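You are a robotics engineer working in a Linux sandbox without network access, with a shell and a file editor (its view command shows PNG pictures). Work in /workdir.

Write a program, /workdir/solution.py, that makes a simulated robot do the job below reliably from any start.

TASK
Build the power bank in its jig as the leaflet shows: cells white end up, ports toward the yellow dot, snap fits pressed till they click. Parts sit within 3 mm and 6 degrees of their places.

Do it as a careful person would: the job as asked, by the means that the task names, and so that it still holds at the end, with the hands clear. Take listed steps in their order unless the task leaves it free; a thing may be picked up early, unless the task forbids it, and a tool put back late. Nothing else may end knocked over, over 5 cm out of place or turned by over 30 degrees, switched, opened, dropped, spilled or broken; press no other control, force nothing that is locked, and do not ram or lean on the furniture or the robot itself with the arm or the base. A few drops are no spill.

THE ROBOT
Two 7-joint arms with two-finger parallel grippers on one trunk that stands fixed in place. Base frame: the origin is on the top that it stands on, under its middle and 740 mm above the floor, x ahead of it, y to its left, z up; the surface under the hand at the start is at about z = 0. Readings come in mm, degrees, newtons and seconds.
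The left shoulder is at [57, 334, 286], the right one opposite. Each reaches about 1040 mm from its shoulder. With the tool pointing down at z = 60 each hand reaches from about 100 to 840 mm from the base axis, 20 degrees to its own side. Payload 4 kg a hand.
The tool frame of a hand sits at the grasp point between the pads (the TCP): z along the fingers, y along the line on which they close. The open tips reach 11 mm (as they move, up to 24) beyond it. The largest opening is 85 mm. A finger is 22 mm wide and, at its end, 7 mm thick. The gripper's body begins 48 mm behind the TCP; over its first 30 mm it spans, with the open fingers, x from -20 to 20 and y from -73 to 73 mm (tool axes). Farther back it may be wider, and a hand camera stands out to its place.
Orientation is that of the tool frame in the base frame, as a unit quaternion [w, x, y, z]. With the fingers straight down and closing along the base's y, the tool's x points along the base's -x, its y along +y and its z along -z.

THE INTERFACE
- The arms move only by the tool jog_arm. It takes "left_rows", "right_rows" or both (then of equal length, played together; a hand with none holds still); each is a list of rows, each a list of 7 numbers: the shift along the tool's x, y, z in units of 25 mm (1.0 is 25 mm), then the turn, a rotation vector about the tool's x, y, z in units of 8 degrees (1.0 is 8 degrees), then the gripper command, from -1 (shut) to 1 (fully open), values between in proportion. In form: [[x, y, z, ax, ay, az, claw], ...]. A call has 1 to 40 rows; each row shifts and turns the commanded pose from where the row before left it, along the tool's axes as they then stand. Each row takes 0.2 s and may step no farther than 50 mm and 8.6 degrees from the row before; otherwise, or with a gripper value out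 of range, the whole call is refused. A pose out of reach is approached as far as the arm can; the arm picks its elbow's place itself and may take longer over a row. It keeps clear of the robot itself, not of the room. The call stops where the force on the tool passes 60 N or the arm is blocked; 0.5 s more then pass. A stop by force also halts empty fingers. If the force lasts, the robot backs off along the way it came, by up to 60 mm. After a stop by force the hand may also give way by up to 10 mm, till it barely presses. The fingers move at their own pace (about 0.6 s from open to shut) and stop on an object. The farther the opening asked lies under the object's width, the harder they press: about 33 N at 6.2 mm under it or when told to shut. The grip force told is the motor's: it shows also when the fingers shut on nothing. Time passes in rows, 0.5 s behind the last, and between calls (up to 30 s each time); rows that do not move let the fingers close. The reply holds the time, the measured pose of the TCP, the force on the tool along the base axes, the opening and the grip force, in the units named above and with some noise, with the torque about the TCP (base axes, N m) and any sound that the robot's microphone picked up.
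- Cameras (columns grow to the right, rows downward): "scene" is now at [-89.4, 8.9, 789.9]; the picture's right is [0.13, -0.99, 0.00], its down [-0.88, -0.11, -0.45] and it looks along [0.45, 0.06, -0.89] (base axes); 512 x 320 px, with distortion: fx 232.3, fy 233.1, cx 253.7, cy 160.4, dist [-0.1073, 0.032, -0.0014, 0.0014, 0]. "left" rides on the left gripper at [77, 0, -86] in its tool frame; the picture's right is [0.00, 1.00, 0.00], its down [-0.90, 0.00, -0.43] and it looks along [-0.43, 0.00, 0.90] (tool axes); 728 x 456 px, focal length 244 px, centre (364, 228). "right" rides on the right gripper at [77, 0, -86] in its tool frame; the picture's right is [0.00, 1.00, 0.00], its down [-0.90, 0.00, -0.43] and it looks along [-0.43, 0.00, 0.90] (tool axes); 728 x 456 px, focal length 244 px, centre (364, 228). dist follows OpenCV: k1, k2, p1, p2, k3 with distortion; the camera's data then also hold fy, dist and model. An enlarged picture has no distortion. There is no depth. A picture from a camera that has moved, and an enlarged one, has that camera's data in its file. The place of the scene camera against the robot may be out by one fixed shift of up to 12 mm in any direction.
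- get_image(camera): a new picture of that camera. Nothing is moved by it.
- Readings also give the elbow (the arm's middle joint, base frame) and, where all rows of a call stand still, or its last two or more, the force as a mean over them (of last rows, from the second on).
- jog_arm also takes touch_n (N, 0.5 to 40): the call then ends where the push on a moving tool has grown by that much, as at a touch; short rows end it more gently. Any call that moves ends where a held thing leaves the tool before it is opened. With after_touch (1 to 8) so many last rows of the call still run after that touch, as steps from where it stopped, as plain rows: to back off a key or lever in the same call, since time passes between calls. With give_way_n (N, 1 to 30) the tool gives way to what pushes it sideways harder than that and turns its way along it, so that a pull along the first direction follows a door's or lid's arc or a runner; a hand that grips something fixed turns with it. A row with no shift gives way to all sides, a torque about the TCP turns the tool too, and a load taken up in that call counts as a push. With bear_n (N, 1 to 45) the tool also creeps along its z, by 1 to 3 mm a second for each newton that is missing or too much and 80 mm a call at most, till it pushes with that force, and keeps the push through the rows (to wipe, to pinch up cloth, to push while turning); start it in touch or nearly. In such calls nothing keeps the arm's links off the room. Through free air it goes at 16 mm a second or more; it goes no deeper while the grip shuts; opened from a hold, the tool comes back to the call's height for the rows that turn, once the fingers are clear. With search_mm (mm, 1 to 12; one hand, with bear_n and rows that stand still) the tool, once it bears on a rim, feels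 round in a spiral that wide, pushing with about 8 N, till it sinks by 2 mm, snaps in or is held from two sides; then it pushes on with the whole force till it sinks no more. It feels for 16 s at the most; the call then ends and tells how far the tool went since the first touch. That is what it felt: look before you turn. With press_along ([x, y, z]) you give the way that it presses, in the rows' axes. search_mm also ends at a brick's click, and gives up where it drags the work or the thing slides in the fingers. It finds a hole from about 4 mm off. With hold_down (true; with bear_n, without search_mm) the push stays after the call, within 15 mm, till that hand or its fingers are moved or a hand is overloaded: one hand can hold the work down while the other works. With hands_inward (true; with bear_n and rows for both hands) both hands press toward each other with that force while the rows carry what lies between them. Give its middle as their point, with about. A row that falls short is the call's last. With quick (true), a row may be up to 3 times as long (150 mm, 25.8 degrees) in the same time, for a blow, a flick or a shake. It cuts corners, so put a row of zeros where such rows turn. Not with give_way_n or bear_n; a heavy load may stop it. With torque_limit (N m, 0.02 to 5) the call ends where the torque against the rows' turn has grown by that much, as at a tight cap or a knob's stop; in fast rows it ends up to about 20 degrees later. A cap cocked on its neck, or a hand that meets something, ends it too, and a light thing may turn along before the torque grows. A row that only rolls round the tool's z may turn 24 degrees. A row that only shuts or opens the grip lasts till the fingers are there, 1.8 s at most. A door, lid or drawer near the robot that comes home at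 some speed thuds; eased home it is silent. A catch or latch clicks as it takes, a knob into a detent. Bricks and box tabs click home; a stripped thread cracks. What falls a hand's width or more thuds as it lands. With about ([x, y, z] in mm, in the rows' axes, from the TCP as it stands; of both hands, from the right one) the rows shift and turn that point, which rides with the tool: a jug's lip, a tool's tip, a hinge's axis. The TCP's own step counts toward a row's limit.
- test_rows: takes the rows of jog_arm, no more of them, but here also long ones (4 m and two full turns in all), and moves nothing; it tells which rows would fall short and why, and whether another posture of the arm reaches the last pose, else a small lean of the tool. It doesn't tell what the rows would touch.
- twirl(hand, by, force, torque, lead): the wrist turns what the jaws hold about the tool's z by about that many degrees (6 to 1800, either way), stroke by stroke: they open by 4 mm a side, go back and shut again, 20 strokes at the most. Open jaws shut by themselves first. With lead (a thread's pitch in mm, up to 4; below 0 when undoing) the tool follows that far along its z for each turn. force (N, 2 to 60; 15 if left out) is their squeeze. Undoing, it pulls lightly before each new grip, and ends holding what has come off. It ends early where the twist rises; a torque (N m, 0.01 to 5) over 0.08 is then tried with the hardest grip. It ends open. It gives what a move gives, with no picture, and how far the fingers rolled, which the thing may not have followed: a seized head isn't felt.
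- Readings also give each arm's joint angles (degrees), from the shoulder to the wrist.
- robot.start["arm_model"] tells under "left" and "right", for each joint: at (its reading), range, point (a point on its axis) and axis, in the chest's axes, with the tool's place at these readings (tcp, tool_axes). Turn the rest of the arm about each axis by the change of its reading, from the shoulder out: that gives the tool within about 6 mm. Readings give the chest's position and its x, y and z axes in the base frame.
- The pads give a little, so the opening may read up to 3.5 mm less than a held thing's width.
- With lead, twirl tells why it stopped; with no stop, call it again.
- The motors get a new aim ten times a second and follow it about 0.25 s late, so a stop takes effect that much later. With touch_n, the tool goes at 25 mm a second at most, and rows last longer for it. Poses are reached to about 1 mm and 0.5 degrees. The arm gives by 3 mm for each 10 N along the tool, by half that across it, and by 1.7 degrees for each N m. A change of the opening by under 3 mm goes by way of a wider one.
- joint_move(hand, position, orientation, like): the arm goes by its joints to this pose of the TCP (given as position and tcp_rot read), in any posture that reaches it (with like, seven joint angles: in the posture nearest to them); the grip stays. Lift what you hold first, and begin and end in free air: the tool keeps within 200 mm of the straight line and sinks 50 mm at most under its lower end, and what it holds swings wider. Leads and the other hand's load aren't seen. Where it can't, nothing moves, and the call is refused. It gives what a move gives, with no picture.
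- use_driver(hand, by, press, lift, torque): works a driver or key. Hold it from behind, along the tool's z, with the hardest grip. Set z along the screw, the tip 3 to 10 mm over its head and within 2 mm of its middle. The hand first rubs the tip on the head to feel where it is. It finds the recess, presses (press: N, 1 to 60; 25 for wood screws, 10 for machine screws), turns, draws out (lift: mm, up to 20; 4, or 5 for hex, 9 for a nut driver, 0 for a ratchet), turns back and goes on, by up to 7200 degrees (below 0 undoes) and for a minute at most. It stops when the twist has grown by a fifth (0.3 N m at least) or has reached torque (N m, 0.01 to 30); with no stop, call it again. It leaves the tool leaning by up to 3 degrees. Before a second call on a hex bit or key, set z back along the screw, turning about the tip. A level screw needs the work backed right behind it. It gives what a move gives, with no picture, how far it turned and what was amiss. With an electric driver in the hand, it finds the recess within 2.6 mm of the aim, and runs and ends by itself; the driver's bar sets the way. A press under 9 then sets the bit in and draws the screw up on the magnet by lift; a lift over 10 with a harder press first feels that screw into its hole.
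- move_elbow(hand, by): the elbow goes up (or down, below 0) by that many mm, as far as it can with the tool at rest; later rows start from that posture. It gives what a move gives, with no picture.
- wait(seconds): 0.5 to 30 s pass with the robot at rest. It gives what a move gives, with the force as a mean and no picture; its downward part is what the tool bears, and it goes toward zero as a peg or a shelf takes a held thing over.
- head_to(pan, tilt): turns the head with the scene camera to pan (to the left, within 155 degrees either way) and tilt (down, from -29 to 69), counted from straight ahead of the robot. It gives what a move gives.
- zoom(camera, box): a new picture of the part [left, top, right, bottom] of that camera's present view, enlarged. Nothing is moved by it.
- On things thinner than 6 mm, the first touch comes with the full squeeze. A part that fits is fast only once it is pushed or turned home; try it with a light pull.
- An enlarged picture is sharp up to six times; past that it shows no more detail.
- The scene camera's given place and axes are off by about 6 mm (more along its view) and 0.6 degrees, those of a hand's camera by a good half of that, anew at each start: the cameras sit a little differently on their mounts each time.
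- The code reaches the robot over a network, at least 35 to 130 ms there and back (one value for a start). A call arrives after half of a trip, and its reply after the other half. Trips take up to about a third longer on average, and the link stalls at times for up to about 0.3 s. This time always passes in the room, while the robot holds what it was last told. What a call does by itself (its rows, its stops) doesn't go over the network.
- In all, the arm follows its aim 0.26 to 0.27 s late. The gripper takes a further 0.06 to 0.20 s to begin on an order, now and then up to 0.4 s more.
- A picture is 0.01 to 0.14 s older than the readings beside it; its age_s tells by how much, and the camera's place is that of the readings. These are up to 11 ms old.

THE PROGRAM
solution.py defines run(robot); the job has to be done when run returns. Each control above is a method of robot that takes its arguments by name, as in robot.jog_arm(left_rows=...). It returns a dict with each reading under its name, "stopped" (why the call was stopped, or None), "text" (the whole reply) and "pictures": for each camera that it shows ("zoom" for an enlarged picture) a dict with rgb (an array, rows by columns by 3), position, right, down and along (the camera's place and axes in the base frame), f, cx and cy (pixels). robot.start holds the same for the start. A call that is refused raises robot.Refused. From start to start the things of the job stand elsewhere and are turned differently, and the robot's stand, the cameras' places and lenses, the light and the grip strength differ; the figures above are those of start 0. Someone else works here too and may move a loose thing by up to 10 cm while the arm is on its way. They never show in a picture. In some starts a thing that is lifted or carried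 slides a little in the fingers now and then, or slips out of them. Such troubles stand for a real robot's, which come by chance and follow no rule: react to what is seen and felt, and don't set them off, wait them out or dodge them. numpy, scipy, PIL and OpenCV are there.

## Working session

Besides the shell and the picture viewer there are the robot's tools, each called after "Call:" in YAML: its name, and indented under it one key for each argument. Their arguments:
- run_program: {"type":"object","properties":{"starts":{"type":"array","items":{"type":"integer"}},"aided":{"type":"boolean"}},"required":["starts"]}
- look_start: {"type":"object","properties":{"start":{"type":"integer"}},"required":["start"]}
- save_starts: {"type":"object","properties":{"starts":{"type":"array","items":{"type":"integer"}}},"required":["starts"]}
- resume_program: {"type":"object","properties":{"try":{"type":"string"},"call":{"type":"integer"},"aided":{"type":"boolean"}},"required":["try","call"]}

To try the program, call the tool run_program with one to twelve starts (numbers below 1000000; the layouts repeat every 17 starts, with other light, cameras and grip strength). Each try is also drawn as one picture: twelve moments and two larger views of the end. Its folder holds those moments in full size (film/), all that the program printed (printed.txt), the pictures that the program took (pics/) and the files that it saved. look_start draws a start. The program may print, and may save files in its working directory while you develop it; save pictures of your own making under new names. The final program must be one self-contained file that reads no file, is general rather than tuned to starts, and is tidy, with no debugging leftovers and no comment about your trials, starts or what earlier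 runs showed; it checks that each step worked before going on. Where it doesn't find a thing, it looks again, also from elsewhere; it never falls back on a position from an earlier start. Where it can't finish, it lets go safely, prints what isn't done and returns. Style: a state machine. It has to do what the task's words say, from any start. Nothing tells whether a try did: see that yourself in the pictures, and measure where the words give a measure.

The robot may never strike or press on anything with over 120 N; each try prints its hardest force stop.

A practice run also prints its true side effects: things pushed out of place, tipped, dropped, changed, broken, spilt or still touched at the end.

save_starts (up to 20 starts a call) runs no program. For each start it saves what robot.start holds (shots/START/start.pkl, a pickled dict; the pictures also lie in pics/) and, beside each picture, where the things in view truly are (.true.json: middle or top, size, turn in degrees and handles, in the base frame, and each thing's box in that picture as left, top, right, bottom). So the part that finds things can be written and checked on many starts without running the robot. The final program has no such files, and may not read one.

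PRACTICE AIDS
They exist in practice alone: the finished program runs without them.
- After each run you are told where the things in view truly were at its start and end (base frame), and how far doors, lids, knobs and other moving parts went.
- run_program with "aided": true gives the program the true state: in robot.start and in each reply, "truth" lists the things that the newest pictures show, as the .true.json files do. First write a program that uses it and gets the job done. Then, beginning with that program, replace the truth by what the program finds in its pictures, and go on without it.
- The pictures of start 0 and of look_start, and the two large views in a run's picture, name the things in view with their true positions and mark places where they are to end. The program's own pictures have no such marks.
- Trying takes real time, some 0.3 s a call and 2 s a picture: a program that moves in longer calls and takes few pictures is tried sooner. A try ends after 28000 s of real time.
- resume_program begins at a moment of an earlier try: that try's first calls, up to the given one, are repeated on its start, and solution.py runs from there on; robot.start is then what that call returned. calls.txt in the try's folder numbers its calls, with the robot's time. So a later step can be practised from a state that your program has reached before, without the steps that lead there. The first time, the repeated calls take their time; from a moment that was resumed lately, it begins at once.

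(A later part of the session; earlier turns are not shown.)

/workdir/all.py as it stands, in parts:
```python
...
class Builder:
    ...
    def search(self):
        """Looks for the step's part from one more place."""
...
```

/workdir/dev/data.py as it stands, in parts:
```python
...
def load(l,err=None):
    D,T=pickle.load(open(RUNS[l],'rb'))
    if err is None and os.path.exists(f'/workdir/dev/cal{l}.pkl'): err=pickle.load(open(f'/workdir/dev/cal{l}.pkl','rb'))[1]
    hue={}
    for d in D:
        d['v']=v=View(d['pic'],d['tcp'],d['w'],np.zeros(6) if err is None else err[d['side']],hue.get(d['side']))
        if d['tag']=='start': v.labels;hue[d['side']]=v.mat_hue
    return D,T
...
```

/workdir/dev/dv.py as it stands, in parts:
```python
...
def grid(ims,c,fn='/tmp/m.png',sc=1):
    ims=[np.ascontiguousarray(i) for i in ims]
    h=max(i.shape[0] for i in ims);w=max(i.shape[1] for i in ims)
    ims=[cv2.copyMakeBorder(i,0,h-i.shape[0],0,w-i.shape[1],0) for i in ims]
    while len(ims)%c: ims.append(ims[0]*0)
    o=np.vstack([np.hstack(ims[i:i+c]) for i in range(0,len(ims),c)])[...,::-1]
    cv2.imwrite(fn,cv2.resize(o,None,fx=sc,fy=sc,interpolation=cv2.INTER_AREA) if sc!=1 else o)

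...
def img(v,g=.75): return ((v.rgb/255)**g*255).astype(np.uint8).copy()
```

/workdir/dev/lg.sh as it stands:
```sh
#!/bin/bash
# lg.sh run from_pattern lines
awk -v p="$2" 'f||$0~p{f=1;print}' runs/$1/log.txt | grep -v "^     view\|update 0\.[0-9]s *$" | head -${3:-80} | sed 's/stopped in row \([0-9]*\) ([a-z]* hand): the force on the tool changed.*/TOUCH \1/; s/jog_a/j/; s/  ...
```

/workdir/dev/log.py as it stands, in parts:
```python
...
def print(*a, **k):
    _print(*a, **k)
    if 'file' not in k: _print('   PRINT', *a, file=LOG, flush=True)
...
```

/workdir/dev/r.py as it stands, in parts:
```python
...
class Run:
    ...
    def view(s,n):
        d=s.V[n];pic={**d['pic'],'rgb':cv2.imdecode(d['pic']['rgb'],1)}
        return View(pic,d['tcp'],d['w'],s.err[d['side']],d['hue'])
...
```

```bash
cd /workdir && dev/lg.sh 019_start36 "^CHOOSE cell@51" 75 260 | grep -v "joint n=0" | cut -c1-200; grep -c "^SEARCH" runs/019_start36/log.txt
```

```text
CHOOSE cell@51 t=380
 #225 385.8 l j n=20 [214.1 301.5 162.4] w 30.1 F [ 0.9 -0.5 0.7] ('E', [187.0, 327.0, 687.0], [5.0, 18.0, -1.0, 127.0, -3.0, 65.0, -4.0])
 grasp left cell [152.9 346.5 33. ] lvl 0.0 s 0.74 tool [159.57 346.49 68.57] yaw -180 lean -30 open 30 w 18.3 detours 1 cost 264
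EXAMINE cell@51 t=386
 #228 388.7 l j n=3 [188.2 348.1 117.5] w 30.1 F [-0.3 0.4 -0.7] 
 measure case 26 cell [152.9 346.5 33. ] lvl 0.0 s 0.74 -> cell [154.2 345.4 33. ] yaw 0.0 tilt 180.0 lvl 0.0 s 0.65 1.8s
CHOOSE cell@51 t=390
 #232 396.7 l j n=19 [339.5 515.8 364.2] w 30.1 F [ 0.7 0.1 -0.7] ('E', [80.0, 342.0, 705.0], [-18.0, 3.0, 17.0, 93.0, -1.0, 84.0, 125.0])
 #234 402.6 r j n=25 [226.3 272.9 134.2] w 30.3 F [-0.6 0.7 0.6] ('E', [356.0, -177.0, 544.0], [29.0, 53.0, -44.0, 102.0, -52.0, 11.0, 111.0])
 #235 404.9 r move_ n=0 [227.5 272.4 133.6] w 30.3 F [-0.2 0.6 -0.4] ('E', [262.0, -120.0, 589.0], [47.0, 44.0, -13.0, 103.0, -85.0, 32.0, 133.0])
 grasp right cell [154.2 345.4 33. ] yaw 0.0 tilt 180.0 lvl 0.0 s 0.80 tool [160.84 329.5 66.07] yaw -67 lean 50 open 30 w 18.3 detours 2 cost 414
EXAMINE cell@51 t=405
 #238 408.0 r j n=3 [172. 290. 102.] w 30.3 F [-0.1 0.1 0.6] 
 measure case 28 cell [154.2 345.4 33. ] yaw 0.0 tilt 180.0 lvl 0.0 s 0.80 -> cell [153.2 346.5 33. ] lvl 0.0 s 0.87 0.8s
 grasp right cell [153.2 346.5 33. ] lvl 0.0 s 0.87 tool [161.02 327.63 66.99] yaw -67 lean 45 open 30 w 18.3 detours 1 cost 240
TAKE cell@51 t=410
 #242 412.7 r j n=1 [177. 290.8 105.6] w 30.3 F [0.7 0. 1.1] 
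 #243 413.8 r j n=2 [166.8 312.5 82.4] w 30.3 F [ 0.6 0.7 -0.2] 
 #245 416.9 r j n=8 {'t': 5} [161.6 326.6 65.9] w 30.3 F [ 0.9 -1.1 -0.2] 
 #246 418.4 r j n=2 [161.8 326.6 66.2] w 18.4 F [0.3 0. 0.9] 
 #247 419.8 r j n=4 [161.1 327.2 90.1] w 18.4 F [-0.3 -0.3 -0.5] 
CARRY cell@51 t=420
 #250 423.4 r j n=6 [198.2 304. 102.9] w 0.1 F [ 0.6 -0.3 -0.6] HEARD thud 
 held case 29 cell moved [-0.06 -0.03 -0.05] [-0. 0.02 0. ] support 0.03 n 67 0.5s
 PRINT CARRY: the cell left the fingers
 #253 426.7 r j n=2 [198.3 304. 103.2] w 26.9 F [ 0.6 0.1 -0.5] 
 #254 428.0 r j n=3 [197.6 304.5 131.9] w 26.9 F [-0.8 0.3 -0.8] 
SEARCH cell@51 t=428
 #256 431.0 r j n=9 [197.3 264.8 231.3] w 26.9 F [-0.1 -1.3 -0.7] ('E', [44.0, -11.0, 558.0], [94.0, 49.0, 43.0, 53.0, -31.0, 87.0, 30.0])
 + cell [274.3 309.9 9.1] yaw -7.5 tilt 90.0 lvl 0.0 s 0.68 
CHOOSE cell@51 t=432
 #260 437.0 r j n=15 [280.8 354.4 131.2] w 29.9 F [ 1. 0.1 -0.5] ('E', [189.0, 61.0, 379.0], [72.0, 77.0, 27.0, 2.0, -27.0, 102.0, 101.0])
 grasp right cell [274.3 309.9 9.1] yaw -7.5 tilt 90.0 lvl 0.0 s 0.68 tool [274.27 309.95 25.04] yaw -8 lean -0 open 30 w 18.3 detours 2 cost 421
EXAMINE cell@51 t=437
 update 1.7s 
 #263 441.6 r j n=3 [273.7 309.7 82.7] w 29.9 F [-0.6 -0.3 0.2] 
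 measure case 32 cell [274.3 309.9 9.1] yaw -7.5 tilt 90.0 lvl 0.0 s 0.68 -> cell [273.6 310.8 9.1] yaw 0.0 tilt 90.0 lvl 0.0 s 0.68 2.0s
 grasp right cell [273.6 310.8 9.1] yaw 0.0 tilt 90.0 lvl 0.0 s 0.80 tool [273.63 310.82 25.04] yaw -9 lean -0 open 30 w 18.3 detours 2 cost 374
TAKE cell@51 t=443
 #266 445.6 r j n=1 [274.1 309.9 82.8] w 29.9 F [-1. -0.2 -0.2] 
 #267 446.7 r j n=2 [275. 311.8 49.9] w 29.9 F [ 0.5 -0.2 0. ] 
 #269 450.2 r j n=9 {'t': 5} [272.7 309.9 25. ] w 29.9 F [-1. -0.6 0.5] 
 #270 451.6 r j n=2 [272.7 309.9 25.2] w 18.2 F [-0.1 0.3 -1.1] 
 #271 453.1 r j n=4 [273.8 310.4 49.5] w 18.2 F [ 0. -0.5 -0.4] 
CARRY cell@51 t=453
 #274 457.9 r j n=14 [188.1 224.5 60.3] w 18.2 F [ 1.3 0.3 -0.3] ('E', [22.0, 11.0, 526.0], [98.0, 54.0, 41.0, 79.0, -38.0, 60.0, 61.0])
 truly off [-0.93 0.37 -0.06] from grip [-0.62 0.44 0.05] tilt 90
 held case 33 cell moved [0.31 0.07 0.11] [-0. -0.11 0. ] support 0.91 n 105 1.9s
 goal [177.94 255.72 9.15] tool z 25.10
SET_DOWN cell@51 t=459
 #277 461.0 r j n=2 [190. 222.9 30.1] w 18.2 F [ 0.6 -0.2 -0.8] 
 #279 464.2 r j n=9 {'t': 2} [190.1 225.4 25.2] w 18.2 F [-1.2 -0.2 1.4] TOUCH 8
 #280 465.5 r j n=2 [189.2 225.5 25.2] w 27.6 F [ 0.5 0.3 -0.6] 
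 #281 467.2 r j n=5 [189.8 225.2 71.8] w 27.6 F [-0.4 -0.5 0. ] 
CHOOSE cell@51 t=467
 #283 470.8 r j n=11 [188.1 108.8 86.5] w 30.8 F [0.4 0.1 0.2] ('E', [230.0, -102.0, 597.0], [55.0, 42.0, 13.0, 134.0, -109.0, 57.0, 171.0])
 grasp right cell [190. 225. 9.1] yaw 0.0 tilt 90.0 lvl 0.0 s 0.80 tool [201.83 194.85 24.77] yaw -69 lean 50 open 30 w 18.3 detours 1 cost 199
EXAMINE cell@51 t=471
 #286 473.8 r j n=3 [214.2 159. 55.4] w 30.8 F [ 1.3 -0.4 0.5] 
 measure case 35 cell [190. 225. 9.1] yaw 0.0 tilt 90.0 lvl 0.0 s 0.80 -> cell [189.6 225.5 9.1] yaw 16.7 tilt 90.0 lvl 0.0 s 0.67 2.4s
CHOOSE cell@51 t=475
 #290 480.3 r j n=11 [232.7 241.7 134.5] w 30.8 F [0.5 0. 1.2] ('E', [46.0, 7.0, 538.0], [94.0, 53.0, 45.0, 68.0, -36.0, 73.0, 61.0])
 grasp right cell [189.6 225.5 9.1] yaw 16.7 tilt 90.0 lvl 0.0 s 0.80 tool [189.58 225.49 25.04] yaw -68 lean -0 open 30 w 18.3 detours 2 cost 397
EXAMINE cell@51 t=480
 #293 483.2 r j n=3 [190.5 227.2 83. ] w 30.8 F [ 0.7 0. -0.1] 
 measure case 37 cell [189.6 225.5 9.1] yaw 16.7 tilt 90.0 lvl 0.0 s 0.80 -> cell [190.3 224.4 9.1] yaw 93.7 tilt 90.0 lvl 0.0 s 0.68 1.5s
CHOOSE cell@51 t=484
 #297 489.4 r j n=10 [188.9 109.1 89. ] w 30.8 F [-1.3 0.3 -0.2] ('E', [197.0, -74.0, 591.0], [62.0, 43.0, 23.0, 134.0, -107.0, 63.0, 168.0])
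 grasp right cell [190.3 224.4 9.1] yaw 93.7 tilt 90.0 lvl 0.0 s 0.80 tool [202.25 194.27 24.77] yaw -68 lean 50 open 30 w 18.3 detours 1 cost 199
EXAMINE cell@51 t=489
 #300 492.5 r j n=3 [217.2 159.9 55. ] w 30.8 F [0.4 0. 0.7] 
1
```

```bash
cd /workdir && dev/lg.sh 019_start37 "^CHOOSE top cap" 34 330 | grep -v "joint n=0" | cut -c1-300; echo; grep -n "fell short by 286" -B8 -A12 runs/019_start41/log.txt | sed 's/  */ /g' | cut -c1-220
```

```text
CHOOSE top cap@0 t=532
 #350 test_rows left left hand would fall short: row 13, 14, 15, 16, 17 (row 13: the arm would meet the other arm; short by 25.0 mm and 1.0 degrees; another posture of the arm reaches the last pose)
 #351 test_rows left left hand would fall short: row 18, 19, 20, 21 (row 18: the arm would meet the other arm; short by 25.0 mm and 3.0 degrees; another posture of the arm reaches the last pose)
 #352 test_rows left left hand would fall short: row 22, 23, 24, 25 (row 22: the arm would meet the other arm; short by 26.0 mm and 3.0 degrees; another posture of the arm reaches the last pose)
 #353 test_rows left left hand would fall short: row 12, 13, 14, 15, 16 (row 12: the arm would meet the other arm; short by 32.0 mm and 1.0 degrees; another posture of the arm reaches the last pose)
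 #354 test_rows left left hand would fall short: row 15, 16, 17, 18, 19, 20 (row 15: the arm would meet the other arm; short by 19.0 mm and 1.0 degrees; another posture of the arm reaches the last pose)
 #355 test_rows left left hand would fall short: row 20, 21, 22, 23, 24, 25 (row 20: the arm would meet the other arm; short by 24.0 mm and 2.0 degrees; another posture of the arm reaches the last pose)
 #356 test_rows left left hand would fall short: row 11, 12, 13 (row 11: the arm would meet the other arm; short by 4.0 mm and 0.0 degrees; another posture of the arm reaches the last pose)
 #357 test_rows left left hand would fall short: row 15, 16, 17 (row 15: the arm would meet the other arm; short by 9.0 mm and 1.0 degrees; another posture of the arm reaches the last pose)
 #358 test_rows left left hand would fall short: row 20, 21, 22 (row 20: the arm would meet the other arm; short by 10.0 mm and 1.0 degrees; another posture of the arm reaches the last pose)
 #360 538.6 l j n=14 [ 294.9 -190.6 148.1] w 40.3 F [0.4 0.6 0.8] ('E', [117.0, 38.0, 586.0], [80.0, 45.0, 28.0, 73.0, -21.0, 67.0, 38.0])
 PRINT CHOOSE: the left arm fell short by 26 mm and 0 degrees
 #361 540.9 l j n=3 [ 295.9 -188.9 177.9] w 40.3 F [ 0.8 -0.3 -0.3] 
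CHOOSE top cap@0 t=541
 #362 test_rows left left hand would fall short: row 2, 3, 4, 5, 6, 7 (row 2: the arm would meet the other arm; short by 22.0 mm and 0.0 degrees; another posture of the arm reaches the last pose)
 #363 test_rows left left hand would fall short: row 8, 9, 10, 11 (row 8: the arm would meet the other arm; short by 19.0 mm and 2.0 degrees; another posture of the arm reaches the last pose)
 #364 test_rows left left hand would fall short: row 2, 3, 4, 5, 6 (row 2: the arm would meet the other arm; short by 25.0 mm and 0.0 degrees; another posture of the arm reaches the last pose)
 #365 test_rows left left hand would fall short: row 2, 3, 4, 5, 6, 7, 8 (row 2: the arm would meet the other arm; short by 27.0 mm and 0.0 degrees; another posture of the arm reaches the last pose)
 #366 test_rows left left hand would fall short: row 6, 7, 8, 9, 10, 11, 12 (row 6: the arm would meet the other arm; short by 15.0 mm and 0.0 degrees; another posture of the arm reaches the last pose)
 #367 test_rows left left hand would fall short: row 12, 13, 14, 15, 16, 17 (row 12: the arm would meet the other arm; short by 18.0 mm and 1.0 degrees; another posture of the arm reaches the last pose)
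 #368 test_rows left left hand would fall short: row 2, 3, 4 (row 2: the arm would meet the other arm; short by 26.0 mm and 0.0 degrees; another posture of the arm reaches the last pose)
 #369 test_rows left left hand would fall short: row 7, 8 (row 7: the arm would meet the other arm; short by 24.0 mm and 1.0 degrees; another posture of the arm reaches the last pose)
 #370 test_rows left left hand would fall short: row 12, 13, 14, 15, 16 (row 12: the arm would meet the other arm; short by 9.0 mm and 1.0 degrees; another posture of the arm reaches the last pose)
 #371 test_rows left left hand would fall short: row 2, 3, 4, 5, 6 (row 2: the arm would meet the other arm; short by 17.0 mm and 0.0 degrees; another posture of the arm reaches the last pose)
 #373 544.2 l j n=8 [ 293.6 -197.8 123.6] w 40.3 F [ 0.5 -1.1 -0.3] ('E', [62.0, -11.0, 533.0], [91.0, 54.0, 53.0, 74.0, -42.0, 73.0, 51.0])
 grasp left top cap [ 338.5 -227.9 5. ] yaw -88.5 s 0.98 tool [ 337.75 -197.93 27.8 ] yaw -268 lean -0 open 40 w 27.9 detours 0 cost 7
EXAMINE top cap@0 t=544
 update 1.1s 
 #376 547.6 l j n=3 [ 336.9 -196.7 72.7] w 40.3 F [-0.4 -0.1 -1.1] 
 measure case 43 top cap [ 338.5 -227.9 5. ] yaw -88.5 s 0.98 -> top cap [ 338.2 -227.5 5. ] yaw -88.3 s 0.90 4.5s
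 grasp left top cap [ 338.2 -227.5 5. ] yaw -88.3 s 0.90 tool [ 337.25 -197.49 27.8 ] yaw -268 lean -0 open 40 w 27.9 detours 0 cost -28
TAKE top cap@0 t=549
 #379 552.7 l j n=1 [ 337. -196.7 73.8] w 40.3 F [-0.3 0.4 0.9] 
 #380 553.7 l j n=2 [ 337.4 -197.5 40.4] w 40.3 F [ 0.2 -0.3 -0.4] 

281-TAKE cell@31 t=338 real=561 cpu=79
282- #202 339.9 r jog_a n=1 [298.2 241.2 130.5] w 31.0 F [0.4 0. 0.2] 
283- #203 340.9 r jog_a n=2 [298.8 242.6 97.2] w 31.0 F [-0.1 -0.1 -0.1] 
284- #204 343.6 r jog_a n=11 {'touch_n': 5} [298.6 242.2 66.4] w 31.0 F [-0.7 -0.5 -0.9] 
285- #205 345.0 r jog_a n=2 [298.7 242.3 66.7] w 18.2 F [0.5 1.2 0.6] 
286- #206 346.4 r jog_a n=4 [298.3 242.2 91.4] w 18.2 F [ 0.3 -1.4 -1.1] 
287-CARRY cell@31 t=346 real=571 cpu=79
288- #208 347.6 r jog_a n=13 [298. 243.3 156.9] w 18.2 F [ 0.6 -0.9 -1.3] ('E', [74.0, 29.0, 507.0], [-95.0, -57.0, -127.0, 56.0, -42.0, 83.0, 47.0])
289: PRINT CARRY: the right arm fell short by 286 mm and 0 degrees
290- #209 348.7 r jog_a n=3 [299.4 241.6 186.4] w 18.2 F [ 0.7 0.2 -0.9] 
291-CARRY cell@31 t=349 real=576 cpu=80
292- #211 351.9 r jog_a n=12 [338.5 -40.4 169.5] w 18.2 F [ 0.1 -0.2 -0.3] ('E', [64.0, -80.0, 625.0], [-94.0, -36.0, -114.0, 106.0, -37.0, 63.0, 83.0])
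293- #212 354.1 r move_ n=0 [338.7 -40.1 169.6] w 18.2 F [0.4 1.1 0.5] ('E', [129.0, -172.0, 668.0], [-120.0, -23.0, -156.0, 106.0, -12.0, 52.0, 59.0])
294- view 38
295- truly off [-0.98 -0.01 -0.21] from grip [-0.77 0.34 0. ] tilt 0
296- held case 24 cell moved [0.24 0.36 0.22] [ 0. -0.11 0. ] support 0.96 n 145 1.0s
297- goal [380.09 -39.44 27. ] tool z 93.61
298-INSERT cell@31 t=355 real=587 cpu=81
299- #215 357.9 r jog_a n=5 [380.4 -40. 115.9] w 18.2 F [ 0.2 -0.4 -0.8] 
300- #216 358.8 r joint n=0 [379.5 -39.1 116.7] w 18.2 F [-0.1 0.5 -0.7] 
301- #217 363.5 r jog_a n=19 {'touch_n': 3} [380.3 -39.6 94. ] w 18.2 F [-0.1 -1. 0.1] stopped in row 19 (right hand): the force on the tool changed by as much as was asked; the commanded pose now lies on the row's line,
```

```bash
cd /workdir && dev/lg.sh 019_start39 "^CHOOSE top cap" 120 330 | grep -v "joint n=0" | sed "s/ ('E'.*//" | cut -c1-170
```

```text
CHOOSE top cap@0 t=615
 #387 619.4 r j n=16 [ 364. -373.8 123.4] w 39.4 F [-0.2 0.2 -0.2]
 grasp right top cap [ 355.4 -329.4 5. ] yaw 10.5 s 0.99 tool [ 355.45 -329.38 27.8 ] yaw -170 lean -0 open 40 w 27.9 detours 0 cost -5
EXAMINE top cap@0 t=619
 update 3.1s 
 + dust stopper [ 208.2 -139.1 7. ] yaw 136.0 s 0.82 
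 - dust stopper [ 208. -137.1 7. ] yaw 112.0 s 0.70
 #390 624.7 r j n=3 [ 353.6 -329.7 73.2] w 39.4 F [-0.5 -0.2 -0.9] 
 measure case 47 top cap [ 355.4 -329.4 5. ] yaw 10.5 s 0.99 -> top cap [ 356.2 -329.3 5. ] yaw 10.8 s 0.90 4.5s
 grasp right top cap [ 356.2 -329.3 5. ] yaw 10.8 s 0.90 tool [ 356.18 -329.26 27.8 ] yaw -169 lean -0 open 40 w 27.9 detours 0 cost -40
TAKE top cap@0 t=626
 #393 629.6 r j n=1 [ 354.9 -329. 73.9] w 39.4 F [-0.6 -0.1 -0.9] 
 #394 630.6 r j n=2 [ 354.8 -328.8 40.4] w 39.4 F [ 0.7 -0.4 -0.8] 
 #396 633.0 r j n=5 {'t': 5} [ 356.5 -329.1 27.4] w 39.4 F [ 0.2 -0.8 -0.6] 
 #397 634.4 r j n=2 [ 356.4 -329. 27.2] w 27.6 F [ 0.2 0. -0.5] 
 #398 635.6 r j n=3 [ 356.6 -329.1 52.1] w 27.6 F [-0.2 0.4 0.3] 
CARRY top cap@0 t=636
 #400 641.4 r j n=24 [379. 30.7 155. ] w 27.6 F [ 0.6 -0.2 0. ]
 truly off [-0.26 -0.2 -0.27] from grip [-0.44 0.18 -0.2 ] tilt 0
 held case 48 top cap moved [-0.15 0.38 0.07] [ 0. -0.23 0.03] support 0.95 n 249 1.2s
 goal [380.12 30.14 108.1 ] tool z 135.57
INSERT top cap@0 t=642
 #403 644.7 r j n=2 [378.1 30.4 142.8] w 27.6 F [ 1.4 -0.5 -0.2] 
 #405 647.4 r j n=6 {'t': 3} [379.4 30.6 136.6] w 27.6 F [-0.5 -0.3 1.4] TOUCH 6
 #406 648.6 r j n=2 [379.4 30.7 136.5] w 37.4 F [ 0. -0.4 -1.3] 
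 #407 649.6 r j n=2 [379.3 30.6 149.5] w 37.4 F [ 0.3 -0.1 -0.2] 
PRESS top cap@0 t=650
 #408 651.0 r j n=2 [379.4 30.7 149.5] w 0.1 F [-0.2 0.4 -0.5] 
 #409 651.7 r j n=1 [379.9 36.2 148.3] w 0.1 F [ 1. 0.1 -0.4] 
 #410 653.4 r j n=7 {'t': 2} [379.7 36.3 143.4] w 0.1 F [0.4 0.1 0.4] TOUCH 5
 #411 655.1 r j n=6 {'bear_n': 24} [380.4 36.9 142.1] w 0.1 F [ 0.3 -0.4 21.5] HEARD snap 
 #413 657.2 r j n=3 [380.6 -19.1 148.2] w 0.1 F [-0.1 0.3 0.1] 
 #414 659.2 r j n=7 {'t': 2} [380.3 -19.7 142.1] w 0.1 F [ 0.2 -0.2 0.8] TOUCH 7
 #415 660.9 r j n=6 {'bear_n': 24} [380.7 -20.3 141.7] w 0.1 F [-1.1 -0.3 22.8] 
 #417 663.5 r j n=5 [380.6 80.4 147.6] w 0.1 F [-0.3 0.1 -0.3] 
 #418 665.6 r j n=7 {'t': 2} [380.8 80.3 142.1] w 0.1 F [0.5 0.2 1.3] TOUCH 7
 #419 667.4 r j n=6 {'bear_n': 24} [380.7 80.7 141.8] w 0.1 F [-0.4 -1.3 23.3] 
 press home z 141.90 ['snap']
ADVANCE top cap@0 t=668
CHOOSE torch lens@-40 t=668
 #422 674.2 r j n=21 [422.9 -48. 124.5] w 28.0 F [ 0.3 -0.5 -0.5]
 grasp right torch lens [450.1 -10.8 4.5] lvl 0.0 s 0.95 tool [455.07 -15.77 29.2 ] yaw -225 lean -0 open 28 w 15.9 detours 0 cost 21
EXAMINE torch lens@-40 t=674
 update 3.6s 
 + dust stopper [494.1 39.7 7. ] yaw -4.0 s 0.85 
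 - dust stopper [494.5 40.8 7. ] yaw -4.0 s 0.70
 #425 679.6 r j n=3 [454.6 -16.8 75.3] w 28.0 F [0.6 0. 0.6] 
 measure case 50 torch lens [450.1 -10.8 4.5] lvl 0.0 s 0.95 -> torch lens [449.5 -11.7 4.5] lvl 0.0 s 0.98 0.9s
 grasp right torch lens [449.5 -11.7 4.5] lvl 0.0 s 0.98 tool [454.45 -16.67 29.2 ] yaw -225 lean -0 open 28 w 15.9 detours 0 cost -21
TAKE torch lens@-40 t=681
 #428 682.6 r j n=1 [454.3 -16.8 75.8] w 28.0 F [-1.6 -0.3 -0.5] 
 #429 683.6 r j n=2 [456.2 -16.5 42.4] w 28.0 F [1.2 0.7 1. ] 
 #431 686.1 r j n=5 {'t': 5} [454.4 -16.7 28.8] w 28.0 F [ 0.5 -0.8 0.4] 
 #432 687.5 r j n=2 [454.4 -16.7 28.8] w 0.0 F [0.3 0.6 0.3] 
 #433 688.9 r j n=2 [454.4 -16.7 28.7] w 27.8 F [ 0.3 -0.5 -0.1] 
 PRINT GRASP: the fingers did not shut on the torch lens
 #434 690.1 r j n=3 [454.8 -16.4 59.1] w 27.8 F [0.4 0.3 0.4] 
CHOOSE torch lens@-40 t=690
 #436 692.8 r j n=5 [422.9 -49.6 124.6] w 27.8 F [-0.3 -0.4 -0.5] 
 grasp right torch lens [449.5 -11.7 4.5] lvl 0.0 s 0.98 tool [454.45 -16.67 29.2 ] yaw -225 lean -0 open 28 w 15.9 detours 0 cost 19
EXAMINE torch lens@-40 t=693
 update 2.4s 
 + torch lens [434.7 82.2 4.5] lvl 0.0 s 0.80 
 - torch lens [449.5 -11.7 4.5] lvl 0.0 s 0.98
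 PRINT The torch lens is not where it was seen.
 #439 697.5 r j n=2 [423.1 -47.1 214.4] w 27.8 F [-0.2 0.5 -0.1] 
 update 2.3s 
CHOOSE torch lens@-40 t=698
 #443 707.0 r j n=18 [476.2 64.9 124.3] w 27.8 F [-0.4 0.2 -0.5]
 grasp right torch lens [434.7 82.2 4.5] lvl 0.0 s 0.80 tool [434.69 82.19 29.2 ] yaw -112 lean -0 open 28 w 15.9 detours 0 cost 229
EXAMINE torch lens@-40 t=707
 update 3.5s 
 #446 712.9 r j n=3 [434.9 83. 74.9] w 27.8 F [0.5 1.1 1.1] HEARD pop, pop 
 measure case 54 torch lens [434.7 82.2 4.5] lvl 0.0 s 0.80 -> torch lens [435.3 82.1 4.5] lvl 0.0 s 0.97 0.9s
CHOOSE torch lens@-40 t=714
 #450 725.5 r j n=12 [457.7 36.9 120.5] w 27.8 F [ 0.3 0.5 -0.7] HEARD pop
 grasp right torch lens [435.3 82.1 4.5] lvl 0.0 s 0.97 tool [435.04 82.09 27.92] yaw -180 lean -15 open 28 w 15.9 detours 1 cost 262
EXAMINE torch lens@-40 t=726
 update 2.6s 
 #453 730.4 r j n=3 [444.6 80.5 69.7] w 27.8 F [ 0.8 0.2 -0.1] 
 measure case 56 torch lens [435.3 82.1 4.5] lvl 0.0 s 0.97 -> torch lens [435.2 81.3 4.5] lvl 0.0 s 0.96 1.0s
 grasp right torch lens [435.2 81.3 4.5] lvl 0.0 s 0.96 tool [441.86 81.3 27.92] yaw -180 lean -15 open 28 w 15.9 detours 1 cost 222
TAKE torch lens@-40 t=732
 #457 736.2 r j n=1 [453.4 81.5 71.6] w 27.8 F [0. 0.7 0.7] 
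 #458 737.2 r j n=2 [443.7 81.1 39.8] w 27.8 F [-0.4 0.4 -0.4] 
 #460 739.7 r j n=5 {'t': 5} [441.5 80.5 27.8] w 27.8 F [-0.9 0.1 -0.8] 
 #461 741.1 r j n=2 [441.6 80.3 27.8] w 15.7 F [ 0. -0.4 -0.1] 
 #462 742.5 r j n=4 [442. 82.2 51.9] w 15.7 F [-0.2 0.3 0.2] 
CARRY torch lens@-40 t=742
 #465 750.0 r j n=25 [232.9 105.1 59.7] w 15.7 F [-1.5 0.9 -0.9]
 truly off [-0.06 -0.13 0.29] from grip [0.07 0.14 0.29] tilt 1
 held case 57 torch lens moved [0.13 0.27 0. ] [0. 0. 0.] support 1.00 n 45 0.2s
 goal [240. 100. 0.] tool z 27.83
SET_DOWN torch lens@-40 t=752
 #469 753.2 r j n=2 [234.2 102.2 32. ] w 15.7 F [0.2 0.4 0. ] 
 #470 754.9 r j n=8 {'t': 2} [234.6 103.2 27.9] w 15.7 F [-1. 0.3 0.3] TOUCH 6
 #471 756.1 r j n=2 [234.5 103.1 27.8] w 24.9 F [ 0.2 1.3 -0.8] 
 #472 757.7 r j n=5 [223.9 109.2 71.7] w 24.9 F [ 0.9 0.8 -0.8] 
CHOOSE torch lens@-40 t=758
 #474 761.0 r j n=12 [285. 94. 124.4] w 27.6 F [-0.9 -0.5 -0.5]
 grasp right torch lens [240. 100. 4.5] yaw 150.0 s 0.80 tool [240. 100. 29.2] yaw -98 lean -0 open 28 w 15.9 detours 0 cost -11
EXAMINE torch lens@-40 t=761
 #477 763.7 r j n=3 [239.2 99.3 73.1] w 27.6 F [-0.7 0.3 -0.7] 
 measure case 59 torch lens [240. 100. 4.5] yaw 150.0 s 0.80 -> torch lens [240.7 100.1 4.5] yaw 150.0 s 0.97 0.5s
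 grasp right torch lens [240.7 100.1 4.5] yaw 150.0 s 0.97 tool [240.67 100.1 29.2 ] yaw -98 lean -0 open 28 w 15.9 detours 0 cost -61
TAKE torch lens@-40 t=765
 #480 766.3 r j n=1 [240.6 99.3 73.6] w 27.6 F [ 0.5 0. -0.5] 
 #481 767.3 r j n=2 [239.3 100.5 40.8] w 27.6 F [ 0.9 -0.1 0.2] 
 #483 769.7 r j n=5 {'t': 5} [240.9 100.9 29. ] w 27.6 F [-0.1 0.5 -0.3] 
 #484 771.1 r j n=2 [240.8 100.8 28.9] w 16.3 F [-0.8 0.8 -0.2] 
```

```bash
cd /workdir && python3 - <<'E'
import pickle,re,glob
s=pickle.load(open('shots/0/start.pkl','rb'))
for side in ('left','right'):
    m=s['arm_model'][side]
    print(m if not isinstance(m,dict) else {k:v for k,v in m.items()})
for f in sorted(glob.glob('runs/019_start*/log.txt')):
    t=open(f).read()
    print(f[5:16],re.search(r'calibrate \[(.*?)\]',t)[1] if 'calibrate' in t else '')
    for side in 'lr':
        js=[eval(m[2]) for m in re.finditer(r"#\d+ \S+ %s .*\('E', (\[.*?\]), (\[.*?\])\)"%side,t)]
        print('  ',side,'n',len(js),'flipped',sum(j[1]<-10 for j in js),'max|j3|',max([abs(j[2]) for j in js],default=0))
E
sed -n 205,210p runs/019_start41/calls.txt | cut -c1-400
```

```text
{'at': [-33.66, 25.97, -64.98, 82.82, 23.45, 85.83, 149.29], 'range': [[-175.0, 175.0], [-126.0, 126.0], [-175.0, 175.0], [2.0, 145.0], [-175.0, 175.0], [-117.0, 117.0], [-175.0, 175.0]], 'point': [[60.0, 330.0, -128.3], [57.0, 334.5, 0.0], [130.2, 390.8, 189.2], [204.0, 436.8, 380.8], [380.0, 325.6, 368.5], [470.8, 271.6, 360.9], [470.9, 271.3, 193.5]], 'axis': [[0.0, 0.0, -1.0], [-0.5543, 0.8323, 0.0], [0.3645, 0.2427, 0.899], [0.4436, 0.8036, -0.3968], [0.8579, -0.5088, -0.0714], [0.5101, 0.8601, 0.0], [0.0011, -0.0006, -1.0]], 'slides': [False, False, False, False, False, False, False], 'tcp': [471.1, 271.2, 51.4], 'tool_axes': [[-1.0, -0.0006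, -0.0011], [-0.0006, 1.0, -0.0006], [0.0011, -0.0006, -1.0]]}
{'at': [2.8, 21.96, -36.49, 86.18, 13.24, 76.22, 139.53], 'range': [[-175.0, 175.0], [-126.0, 126.0], [-175.0, 175.0], [2.0, 145.0], [-175.0, 175.0], [-117.0, 117.0], [-175.0, 175.0]], 'point': [[60.0, -330.0, -128.3], [60.3, -335.4, 0.0], [139.2, -337.9, 195.2], [214.0, -329.1, 391.7], [364.2, -192.8, 343.5], [442.4, -125.9, 318.2], [442.3, -125.8, 150.8]], 'axis': [[0.0, 0.0, 1.0], [-0.0489, 0.9988, 0.0], [-0.3735, -0.0183, -0.9274], [-0.5902, 0.7761, 0.2224], [-0.739, -0.6302, 0.2382], [-0.6489, 0.7609, -0.0001], [0.0, 0.0001, 1.0]], 'slides': [False, False, False, False, False, False, False], 'tcp': [442.3, -125.8, 8.7], 'tool_axes': [[-1.0, 0.0001, 0.0], [0.0001, 1.0, -0.0001], [0.0, -0.0001, -1.0]]}
019_start0/ 
   l n 1 flipped 0 max|j3| 43.0
   r n 19 flipped 0 max|j3| 32.0
019_start35 379.94  29.95   0.  
   l n 51 flipped 4 max|j3| 62.0
   r n 19 flipped 2 max|j3| 56.0
019_start36 330.    80.04   0.  
   l n 15 flipped 0 max|j3| 55.0
   r n 50 flipped 1 max|j3| 60.0
019_start37 379.84 129.93   0.  
   l n 25 flipped 0 max|j3| 59.0
   r n 13 flipped 0 max|j3| 23.0
019_start38 380.12 -69.87   0.  
   l n 50 flipped 0 max|j3| 54.0
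   r n 42 flipped 18 max|j3| 157.0
019_start39 380.12  30.14   0.  
   l n 34 flipped 19 max|j3| 175.0
   r n 43 flipped 2 max|j3| 59.0
019_start40 380.  -70.1   0. 
   l n 33 flipped 1 max|j3| 44.0
   r n 40 flipped 5 max|j3| 91.0
019_start41 380.11 -70.04   0.  
   l n 26 flipped 0 max|j3| 53.0
   r n 35 flipped 29 max|j3| 166.0
205 345.0 s jog_arm
206 346.4 s jog_arm
207 346.6 s test_rows
208 347.6 s jog_arm
209 348.7 s jog_arm
210 348.9 s test_rows
```

```bash
cd /workdir && dev/lg.sh 019_start40 "PRINT CARRY: stopped" 60 330 | grep -v "joint n=0" | sed "s/ ('E'.*//" | cut -c1-190; echo ......; dev/lg.sh 019_start38 "#564 " 400 330 | grep -v "joint n=0\|^ #.* j n=\|update\|goal\|truly" | cut -c1-130 | head -130
```

```text
 PRINT CARRY: stopped in row 29 (right hand): the held thing left the tool; the commanded pose is now the measured one
 #420 679.5 r j n=2 [ 275.9 -156.2 147.2] w 36.6 F [0.4 0. 0.4] 
 #421 680.7 r j n=3 [ 275.1 -156.3 177.7] w 36.6 F [-0.2 0.2 0.4] 
SEARCH top cap@0 t=681
 #423 683.1 r j n=8 [ 274.9 -196.2 230.4] w 36.6 F [-0.5 0.8 0.6]
 update 2.0s 
 update 0.9s (12.0,) 
 update 0.8s (np.float64(109.8),) 
 update 0.8s (np.float64(111.2),) 
CHOOSE top cap@0 t=684
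SEARCH top cap@0 t=684
 #427 692.8 r j n=17 [ 235.7 -155.9 319.9] w 36.6 F [-0.5 0.1 0.5]
 update 2.0s 
 update 0.8s (12.0,) 
 update 0.8s (np.float64(109.8),) 
 update 0.7s (np.float64(111.2),) 
CHOOSE top cap@0 t=694
SEARCH top cap@0 t=694
 #431 704.0 r j n=25 [ 224.7 -219.8 290.4] w 36.6 F [ 0.5 -0.4 0.3]
 update 2.7s 
 update 0.7s (12.0,) 
 update 0.8s (np.float64(109.8),) 
 update 0.9s (np.float64(111.2),) 
CHOOSE top cap@0 t=705
SEARCH top cap@0 t=705
 #435 713.2 r j n=11 [ 493.3 -219.2 290. ] w 36.6 F [-0.5 0.9 0. ]
 update 1.6s 
 update 0.1s (12.0,) 
 update 0.1s (np.float64(109.8),) 
 update 0.1s (np.float64(111.2),) 
CHOOSE top cap@0 t=714
SEARCH top cap@0 t=714
 #439 720.0 r j n=15 [224.6 40.2 289.8] w 36.6 F [ 0.4 -0.4 -0.5]
 update 0.1s (12.0,) 
 update 0.1s (np.float64(109.8),) 
 update 0.1s (np.float64(111.2),) 
CHOOSE top cap@0 t=721
SEARCH top cap@0 t=721
 #443 725.0 r j n=12 [493.7 39.5 287.8] w 36.6 F [0.4 0.5 0.3]
 update 4.6s 
 update 0.7s (12.0,) 
 update 0.7s (np.float64(109.8),) 
 update 0.7s (np.float64(111.2),) 
CHOOSE top cap@0 t=726
SEARCH top cap@0 t=726
 #447 741.5 r j n=40 [ 297.7 -331.9 290.1] w 36.6 F [ 0.5 -0.5 -0.5]
 #448 746.1 r j n=20 [ 229.6 -460.6 289.4] w 36.6 F [-0.1 -0.1 0.7]
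 update 3.4s 
 update 0.9s (12.0,) 
 update 0.7s (np.float64(109.8),) 
 update 0.7s (np.float64(111.2),) 
CHOOSE top cap@0 t=747
SEARCH top cap@0 t=747
 #452 761.6 r j n=40 [ 468.8 -494.3 289.4] w 36.6 F [ 0. -0.3 -0.6]
 #453 762.9 r j n=3 [ 480.3 -495.7 289.6] w 36.6 F [-0.1 -0.5 0.1] 
 update 0.1s (12.0,) 
 update 0.7s (np.float64(109.8),) 
 update 0.8s (np.float64(111.2),) 
CHOOSE top cap@0 t=764
SEARCH top cap@0 t=764
......
 PRINT CARRY: stopped in row 14 (right hand): the held thing left the tool; the commanded pose is now the measured one
SEARCH dust stopper@42 t=885
CHOOSE dust stopper@42 t=888
 grasp right dust stopper [319.2 -73.1 7. ] yaw 160.0 s 0.76 tool [319.24 -73.14 31.4 ] yaw -200 lean -0 open 21 w 9.1 detours 0 c
EXAMINE dust stopper@42 t=895
 measure case 64 dust stopper [319.2 -73.1 7. ] yaw 160.0 s 0.76 -> dust stopper [319.7 -73. 7. ] yaw 160.3 s 0.34 1.5s
 PRINT The dust stopper is not where it was seen.
 + black cell holder [402.2 -83.6 12.5] yaw 90.0 s 0.73
 + dust stopper [436.5 -22.2 7. ] yaw 168.0 s 0.72
 + dust stopper [319.5 -75.3 7. ] yaw 24.0 s 0.73 
 - dust stopper [319.2 -73.1 7. ] yaw 160.0 s 0.76
CHOOSE dust stopper@42 t=903
 grasp right dust stopper [436.5 -22.2 7. ] yaw 168.0 s 0.72 tool [436.46 -22.22 31.4 ] yaw -192 lean -0 open 21 w 9.1 detours 0 c
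EXAMINE dust stopper@42 t=938
 + dust stopper [439.5 -21.9 7. ] yaw 164.0 s 0.75 
 - dust stopper [436.5 -22.2 7. ] yaw 168.0 s 0.72
 measure case 67 dust stopper [439.5 -21.9 7. ] yaw 164.0 s 0.75 -> dust stopper [438. -20.2 7. ] yaw 169.2 tilt 180.0 lvl 0.0 s 0
 measure case 68 black cell holder [402.2 -83.6 12.5] yaw 90.0 s 0.73 -> black cell holder [418.6 -66. 37.3] yaw 88.8 tilt 176.7 l
CHOOSE dust stopper@42 t=944
 grasp right dust stopper [319.5 -75.3 7. ] yaw 24.0 s 0.73 tool [319.53 -75.25 31.4 ] yaw -156 lean -0 open 21 w 9.1 detours 0 co
EXAMINE dust stopper@42 t=954
 measure case 70 dust stopper [319.5 -75.3 7. ] yaw 24.0 s 0.73 -> dust stopper [319.7 -75.1 7. ] yaw 24.3 s 0.43 1.6s
 PRINT The dust stopper is not where it was seen.
 + black cell holder [402.1 -76.2 12.5] yaw 90.0 s 0.72
 + dust stopper [320.8 -73.8 7. ] yaw 160.0 s 0.69 
 - dust stopper [319.5 -75.3 7. ] yaw 24.0 s 0.73
CHOOSE dust stopper@42 t=962
 grasp right black cell holder [418.6 -66. 37.3] yaw 88.8 tilt 176.7 lvl 21.4 s 0.70 tool [418.64 -65.98 53.15] yaw -91 lean -0 op
EXAMINE dust stopper@42 t=967
 measure case 73 black cell holder [418.6 -66. 37.3] yaw 88.8 tilt 176.7 lvl 21.4 s 0.70 -> black cell holder [401.2 -56.5 50.8] y
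 PRINT The black cell holder is not where it was seen.
 + dust stopper [320.8 -72.4 7. ] yaw 156.0 s 0.70 
 - black cell holder [418.6 -66. 37.3] yaw 88.8 tilt 176.7 lvl 21.4 s 0.70
 - dust stopper [320.8 -73.8 7. ] yaw 160.0 s 0.69
CHOOSE dust stopper@42 t=980
 grasp right dust stopper [320.8 -72.4 7. ] yaw 156.0 s 0.70 tool [320.85 -72.43 31.4 ] yaw -204 lean -0 open 21 w 9.1 detours 0 c
EXAMINE dust stopper@42 t=1011
 + dust stopper [319.2 -76.8 7. ] yaw 20.0 s 0.75 
 - dust stopper [320.8 -72.4 7. ] yaw 156.0 s 0.70
 measure case 76 dust stopper [319.2 -76.8 7. ] yaw 20.0 s 0.75 -> dust stopper [322.1 -75.1 7. ] yaw 72.1 s 0.37 1.8s
 PRINT The dust stopper is not where it was seen.
 + dust stopper [320. -75.2 7. ] yaw 36.0 s 0.78 
 - dust stopper [319.2 -76.8 7. ] yaw 20.0 s 0.75
CHOOSE dust stopper@42 t=1019
 grasp right dust stopper [320. -75.2 7. ] yaw 36.0 s 0.78 tool [320.03 -75.21 31.4 ] yaw -144 lean -0 open 21 w 9.1 detours 0 cos
EXAMINE dust stopper@42 t=1052
 measure case 79 dust stopper [320. -75.2 7. ] yaw 36.0 s 0.78 -> dust stopper [318. -73. 4.6] yaw 6.9 tilt 90.0 lvl 0.0 s 0.53 2.
CHOOSE dust stopper@42 t=1056
 grasp right dust stopper [438. -20.2 7. ] yaw 169.2 tilt 180.0 lvl 0.0 s 0.88 tool [444.6 -21.49 27.12] yaw -191 lean -15 open 21
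EXAMINE dust stopper@42 t=1094
 measure case 81 dust stopper [438. -20.2 7. ] yaw 169.2 tilt 180.0 lvl 0.0 s 0.88 -> dust stopper [438.1 -20. 7. ] yaw 169.8 tilt
 measure case 82 black cell holder [402.1 -76.2 12.5] yaw 90.0 s 0.72 -> black cell holder [402.8 -62.6 12.5] yaw 90.2 tilt 180.0 
 grasp right dust stopper [438.1 -20. 7. ] yaw 169.8 tilt 180.0 lvl 0.0 s 0.87 tool [444.72 -21.22 27.12] yaw -190 lean -15 open 2
TAKE dust stopper@42 t=1100
CARRY dust stopper@42 t=1116
 held case 83 dust stopper moved [0.09 0.14 0. ] [-0. -0. -0.01] support 0.93 n 51 0.2s
SET_DOWN dust stopper@42 t=1125
CHOOSE dust stopper@42 t=1132
 grasp left dust stopper [290. 100. 7.] yaw -40.2 tilt 180.0 lvl 0.0 s 0.80 tool [300.6 112.54 24.81] yaw 50 lean 50 open 28 w 15.
EXAMINE dust stopper@42 t=1159
 measure case 85 dust stopper [290. 100. 7.] yaw -40.2 tilt 180.0 lvl 0.0 s 0.80 -> dust stopper [290.1 99. 7. ] yaw -40.6 tilt 18
 grasp left dust stopper [290.1 99. 7. ] yaw -40.6 tilt 180.0 lvl 0.0 s 0.89 tool [300.77 111.44 24.81] yaw 49 lean 50 open 28 w 1
TAKE dust stopper@42 t=1163
CARRY dust stopper@42 t=1172
 held case 86 dust stopper moved [ 1.02 0.06 -0. ] [-0. -0. 0.03] support 0.97 n 70 0.2s
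SET_DOWN dust stopper@42 t=1178
CHOOSE dust stopper@42 t=1185
 grasp left dust stopper [240. 25. 4.6] yaw -30.0 tilt 90.0 lvl 0.0 s 0.80 tool [249.73 41.85 24.81] yaw 60 lean 50 open 28 w 15.8
EXAMINE dust stopper@42 t=1214
 measure case 88 dust stopper [240. 25. 4.6] yaw -30.0 tilt 90.0 lvl 0.0 s 0.80 -> dust stopper [239.5 25.1 4.6] yaw -30.8 tilt 90
 grasp left dust stopper [239.5 25.1 4.6] yaw -30.8 tilt 90.0 lvl 0.0 s 0.83 tool [249.51 41.78 24.81] yaw 59 lean 50 open 28 w 15
TAKE dust stopper@42 t=1218
CARRY dust stopper@42 t=1227
 held case 89 dust stopper moved [ 0.61 -0.09 0. ] [ 0. -0. -0.01] support 0.77 n 59 0.2s
SET_DOWN dust stopper@42 t=1234
CHOOSE dust stopper@42 t=1242
 grasp left dust stopper [240. -50. 7.] yaw -60.0 s 0.80 tool [240. -50. 31.4] yaw -240 lean 0 open 21 w 9.1 detours 0 cost -4
EXAMINE dust stopper@42 t=1274
 measure case 91 dust stopper [240. -50. 7.] yaw -60.0 s 0.80 -> dust stopper [241.4 -50.4 7. ] yaw 118.8 s 0.84 0.7s
 grasp left dust stopper [241.4 -50.4 7. ] yaw 118.8 s 0.84 tool [241.44 -50.4 31.4 ] yaw -241 lean -0 open 21 w 9.1 detours 0 cos
TAKE dust stopper@42 t=1278
CARRY dust stopper@42 t=1286
 held case 92 dust stopper moved [ 0.11 -0.11 -0. ] [ 0. -0. -0.01] support 1.00 n 21 0.2s
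INSERT dust stopper@42 t=1290
PRESS dust stopper@42 t=1300
 press home z 149.90 ['snap', 'snap']
ADVANCE dust stopper@42 t=1307
CHOOSE dust stopper@20 t=1307
SEARCH dust stopper@20 t=1329
CHOOSE dust stopper@20 t=1338
SEARCH dust stopper@20 t=1361
CHOOSE dust stopper@20 t=1370
SEARCH dust stopper@20 t=1394
CHOOSE dust stopper@20 t=1403
SEARCH dust stopper@20 t=1424
CHOOSE dust stopper@20 t=1433
SEARCH dust stopper@20 t=1456
CHOOSE dust stopper@20 t=1472
 PRINT dev time cap
```

```bash
cd /workdir && cat > dev/x.py <<'E'
from r import *
R=Run('019_start40')
ns=[n for n,d in enumerate(R.V) if d['state']=='search'][:3]
print(ns,[t for t in R.V[ns[0]]['truth'] if 'top cap' in t['name']])
ims=[img(R.view(n)) for n in ns]
R2=Run('019_start38')
ns=[n for n,d in enumerate(R2.V) if d['state']=='search']
print(ns)
for n in ns: print(n,[ (t['centre'],t.get('tilt')) for t in R2.V[n]['truth'] if 'stopper' in t['name'] and 'stand' not in t['name']])
ims+=[img(R2.view(n)) for n in ns[:3]]
grid(ims,2,sc=.9)
E
timeout 100 python3 dev/x.py
```

```text
[64, 65, 66] [{'name': 'white top cap', 'centre': [295.0, -188.0, 20.0], 'size': [130.0, 28.0, 10.0], 'yaw': -120.0, 'tilt': 90, 'foot_top_z': [0.0, 41.0]}]
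[66, 72, 78, 107, 108, 109, 110, 111]
66 [([561.0, -310.0, 7.0], 0)]
72 [([561.0, -310.0, 7.0], 0)]
78 [([438.0, -20.0, 7.0], 180)]
107 [([380.0, -28.0, 119.0], 1)]
108 [([380.0, -28.0, 119.0], 1)]
109 [([380.0, -28.0, 119.0], 1)]
110 [([380.0, -28.0, 119.0], 1)]
111 [([380.0, -28.0, 119.0], 1)]
```

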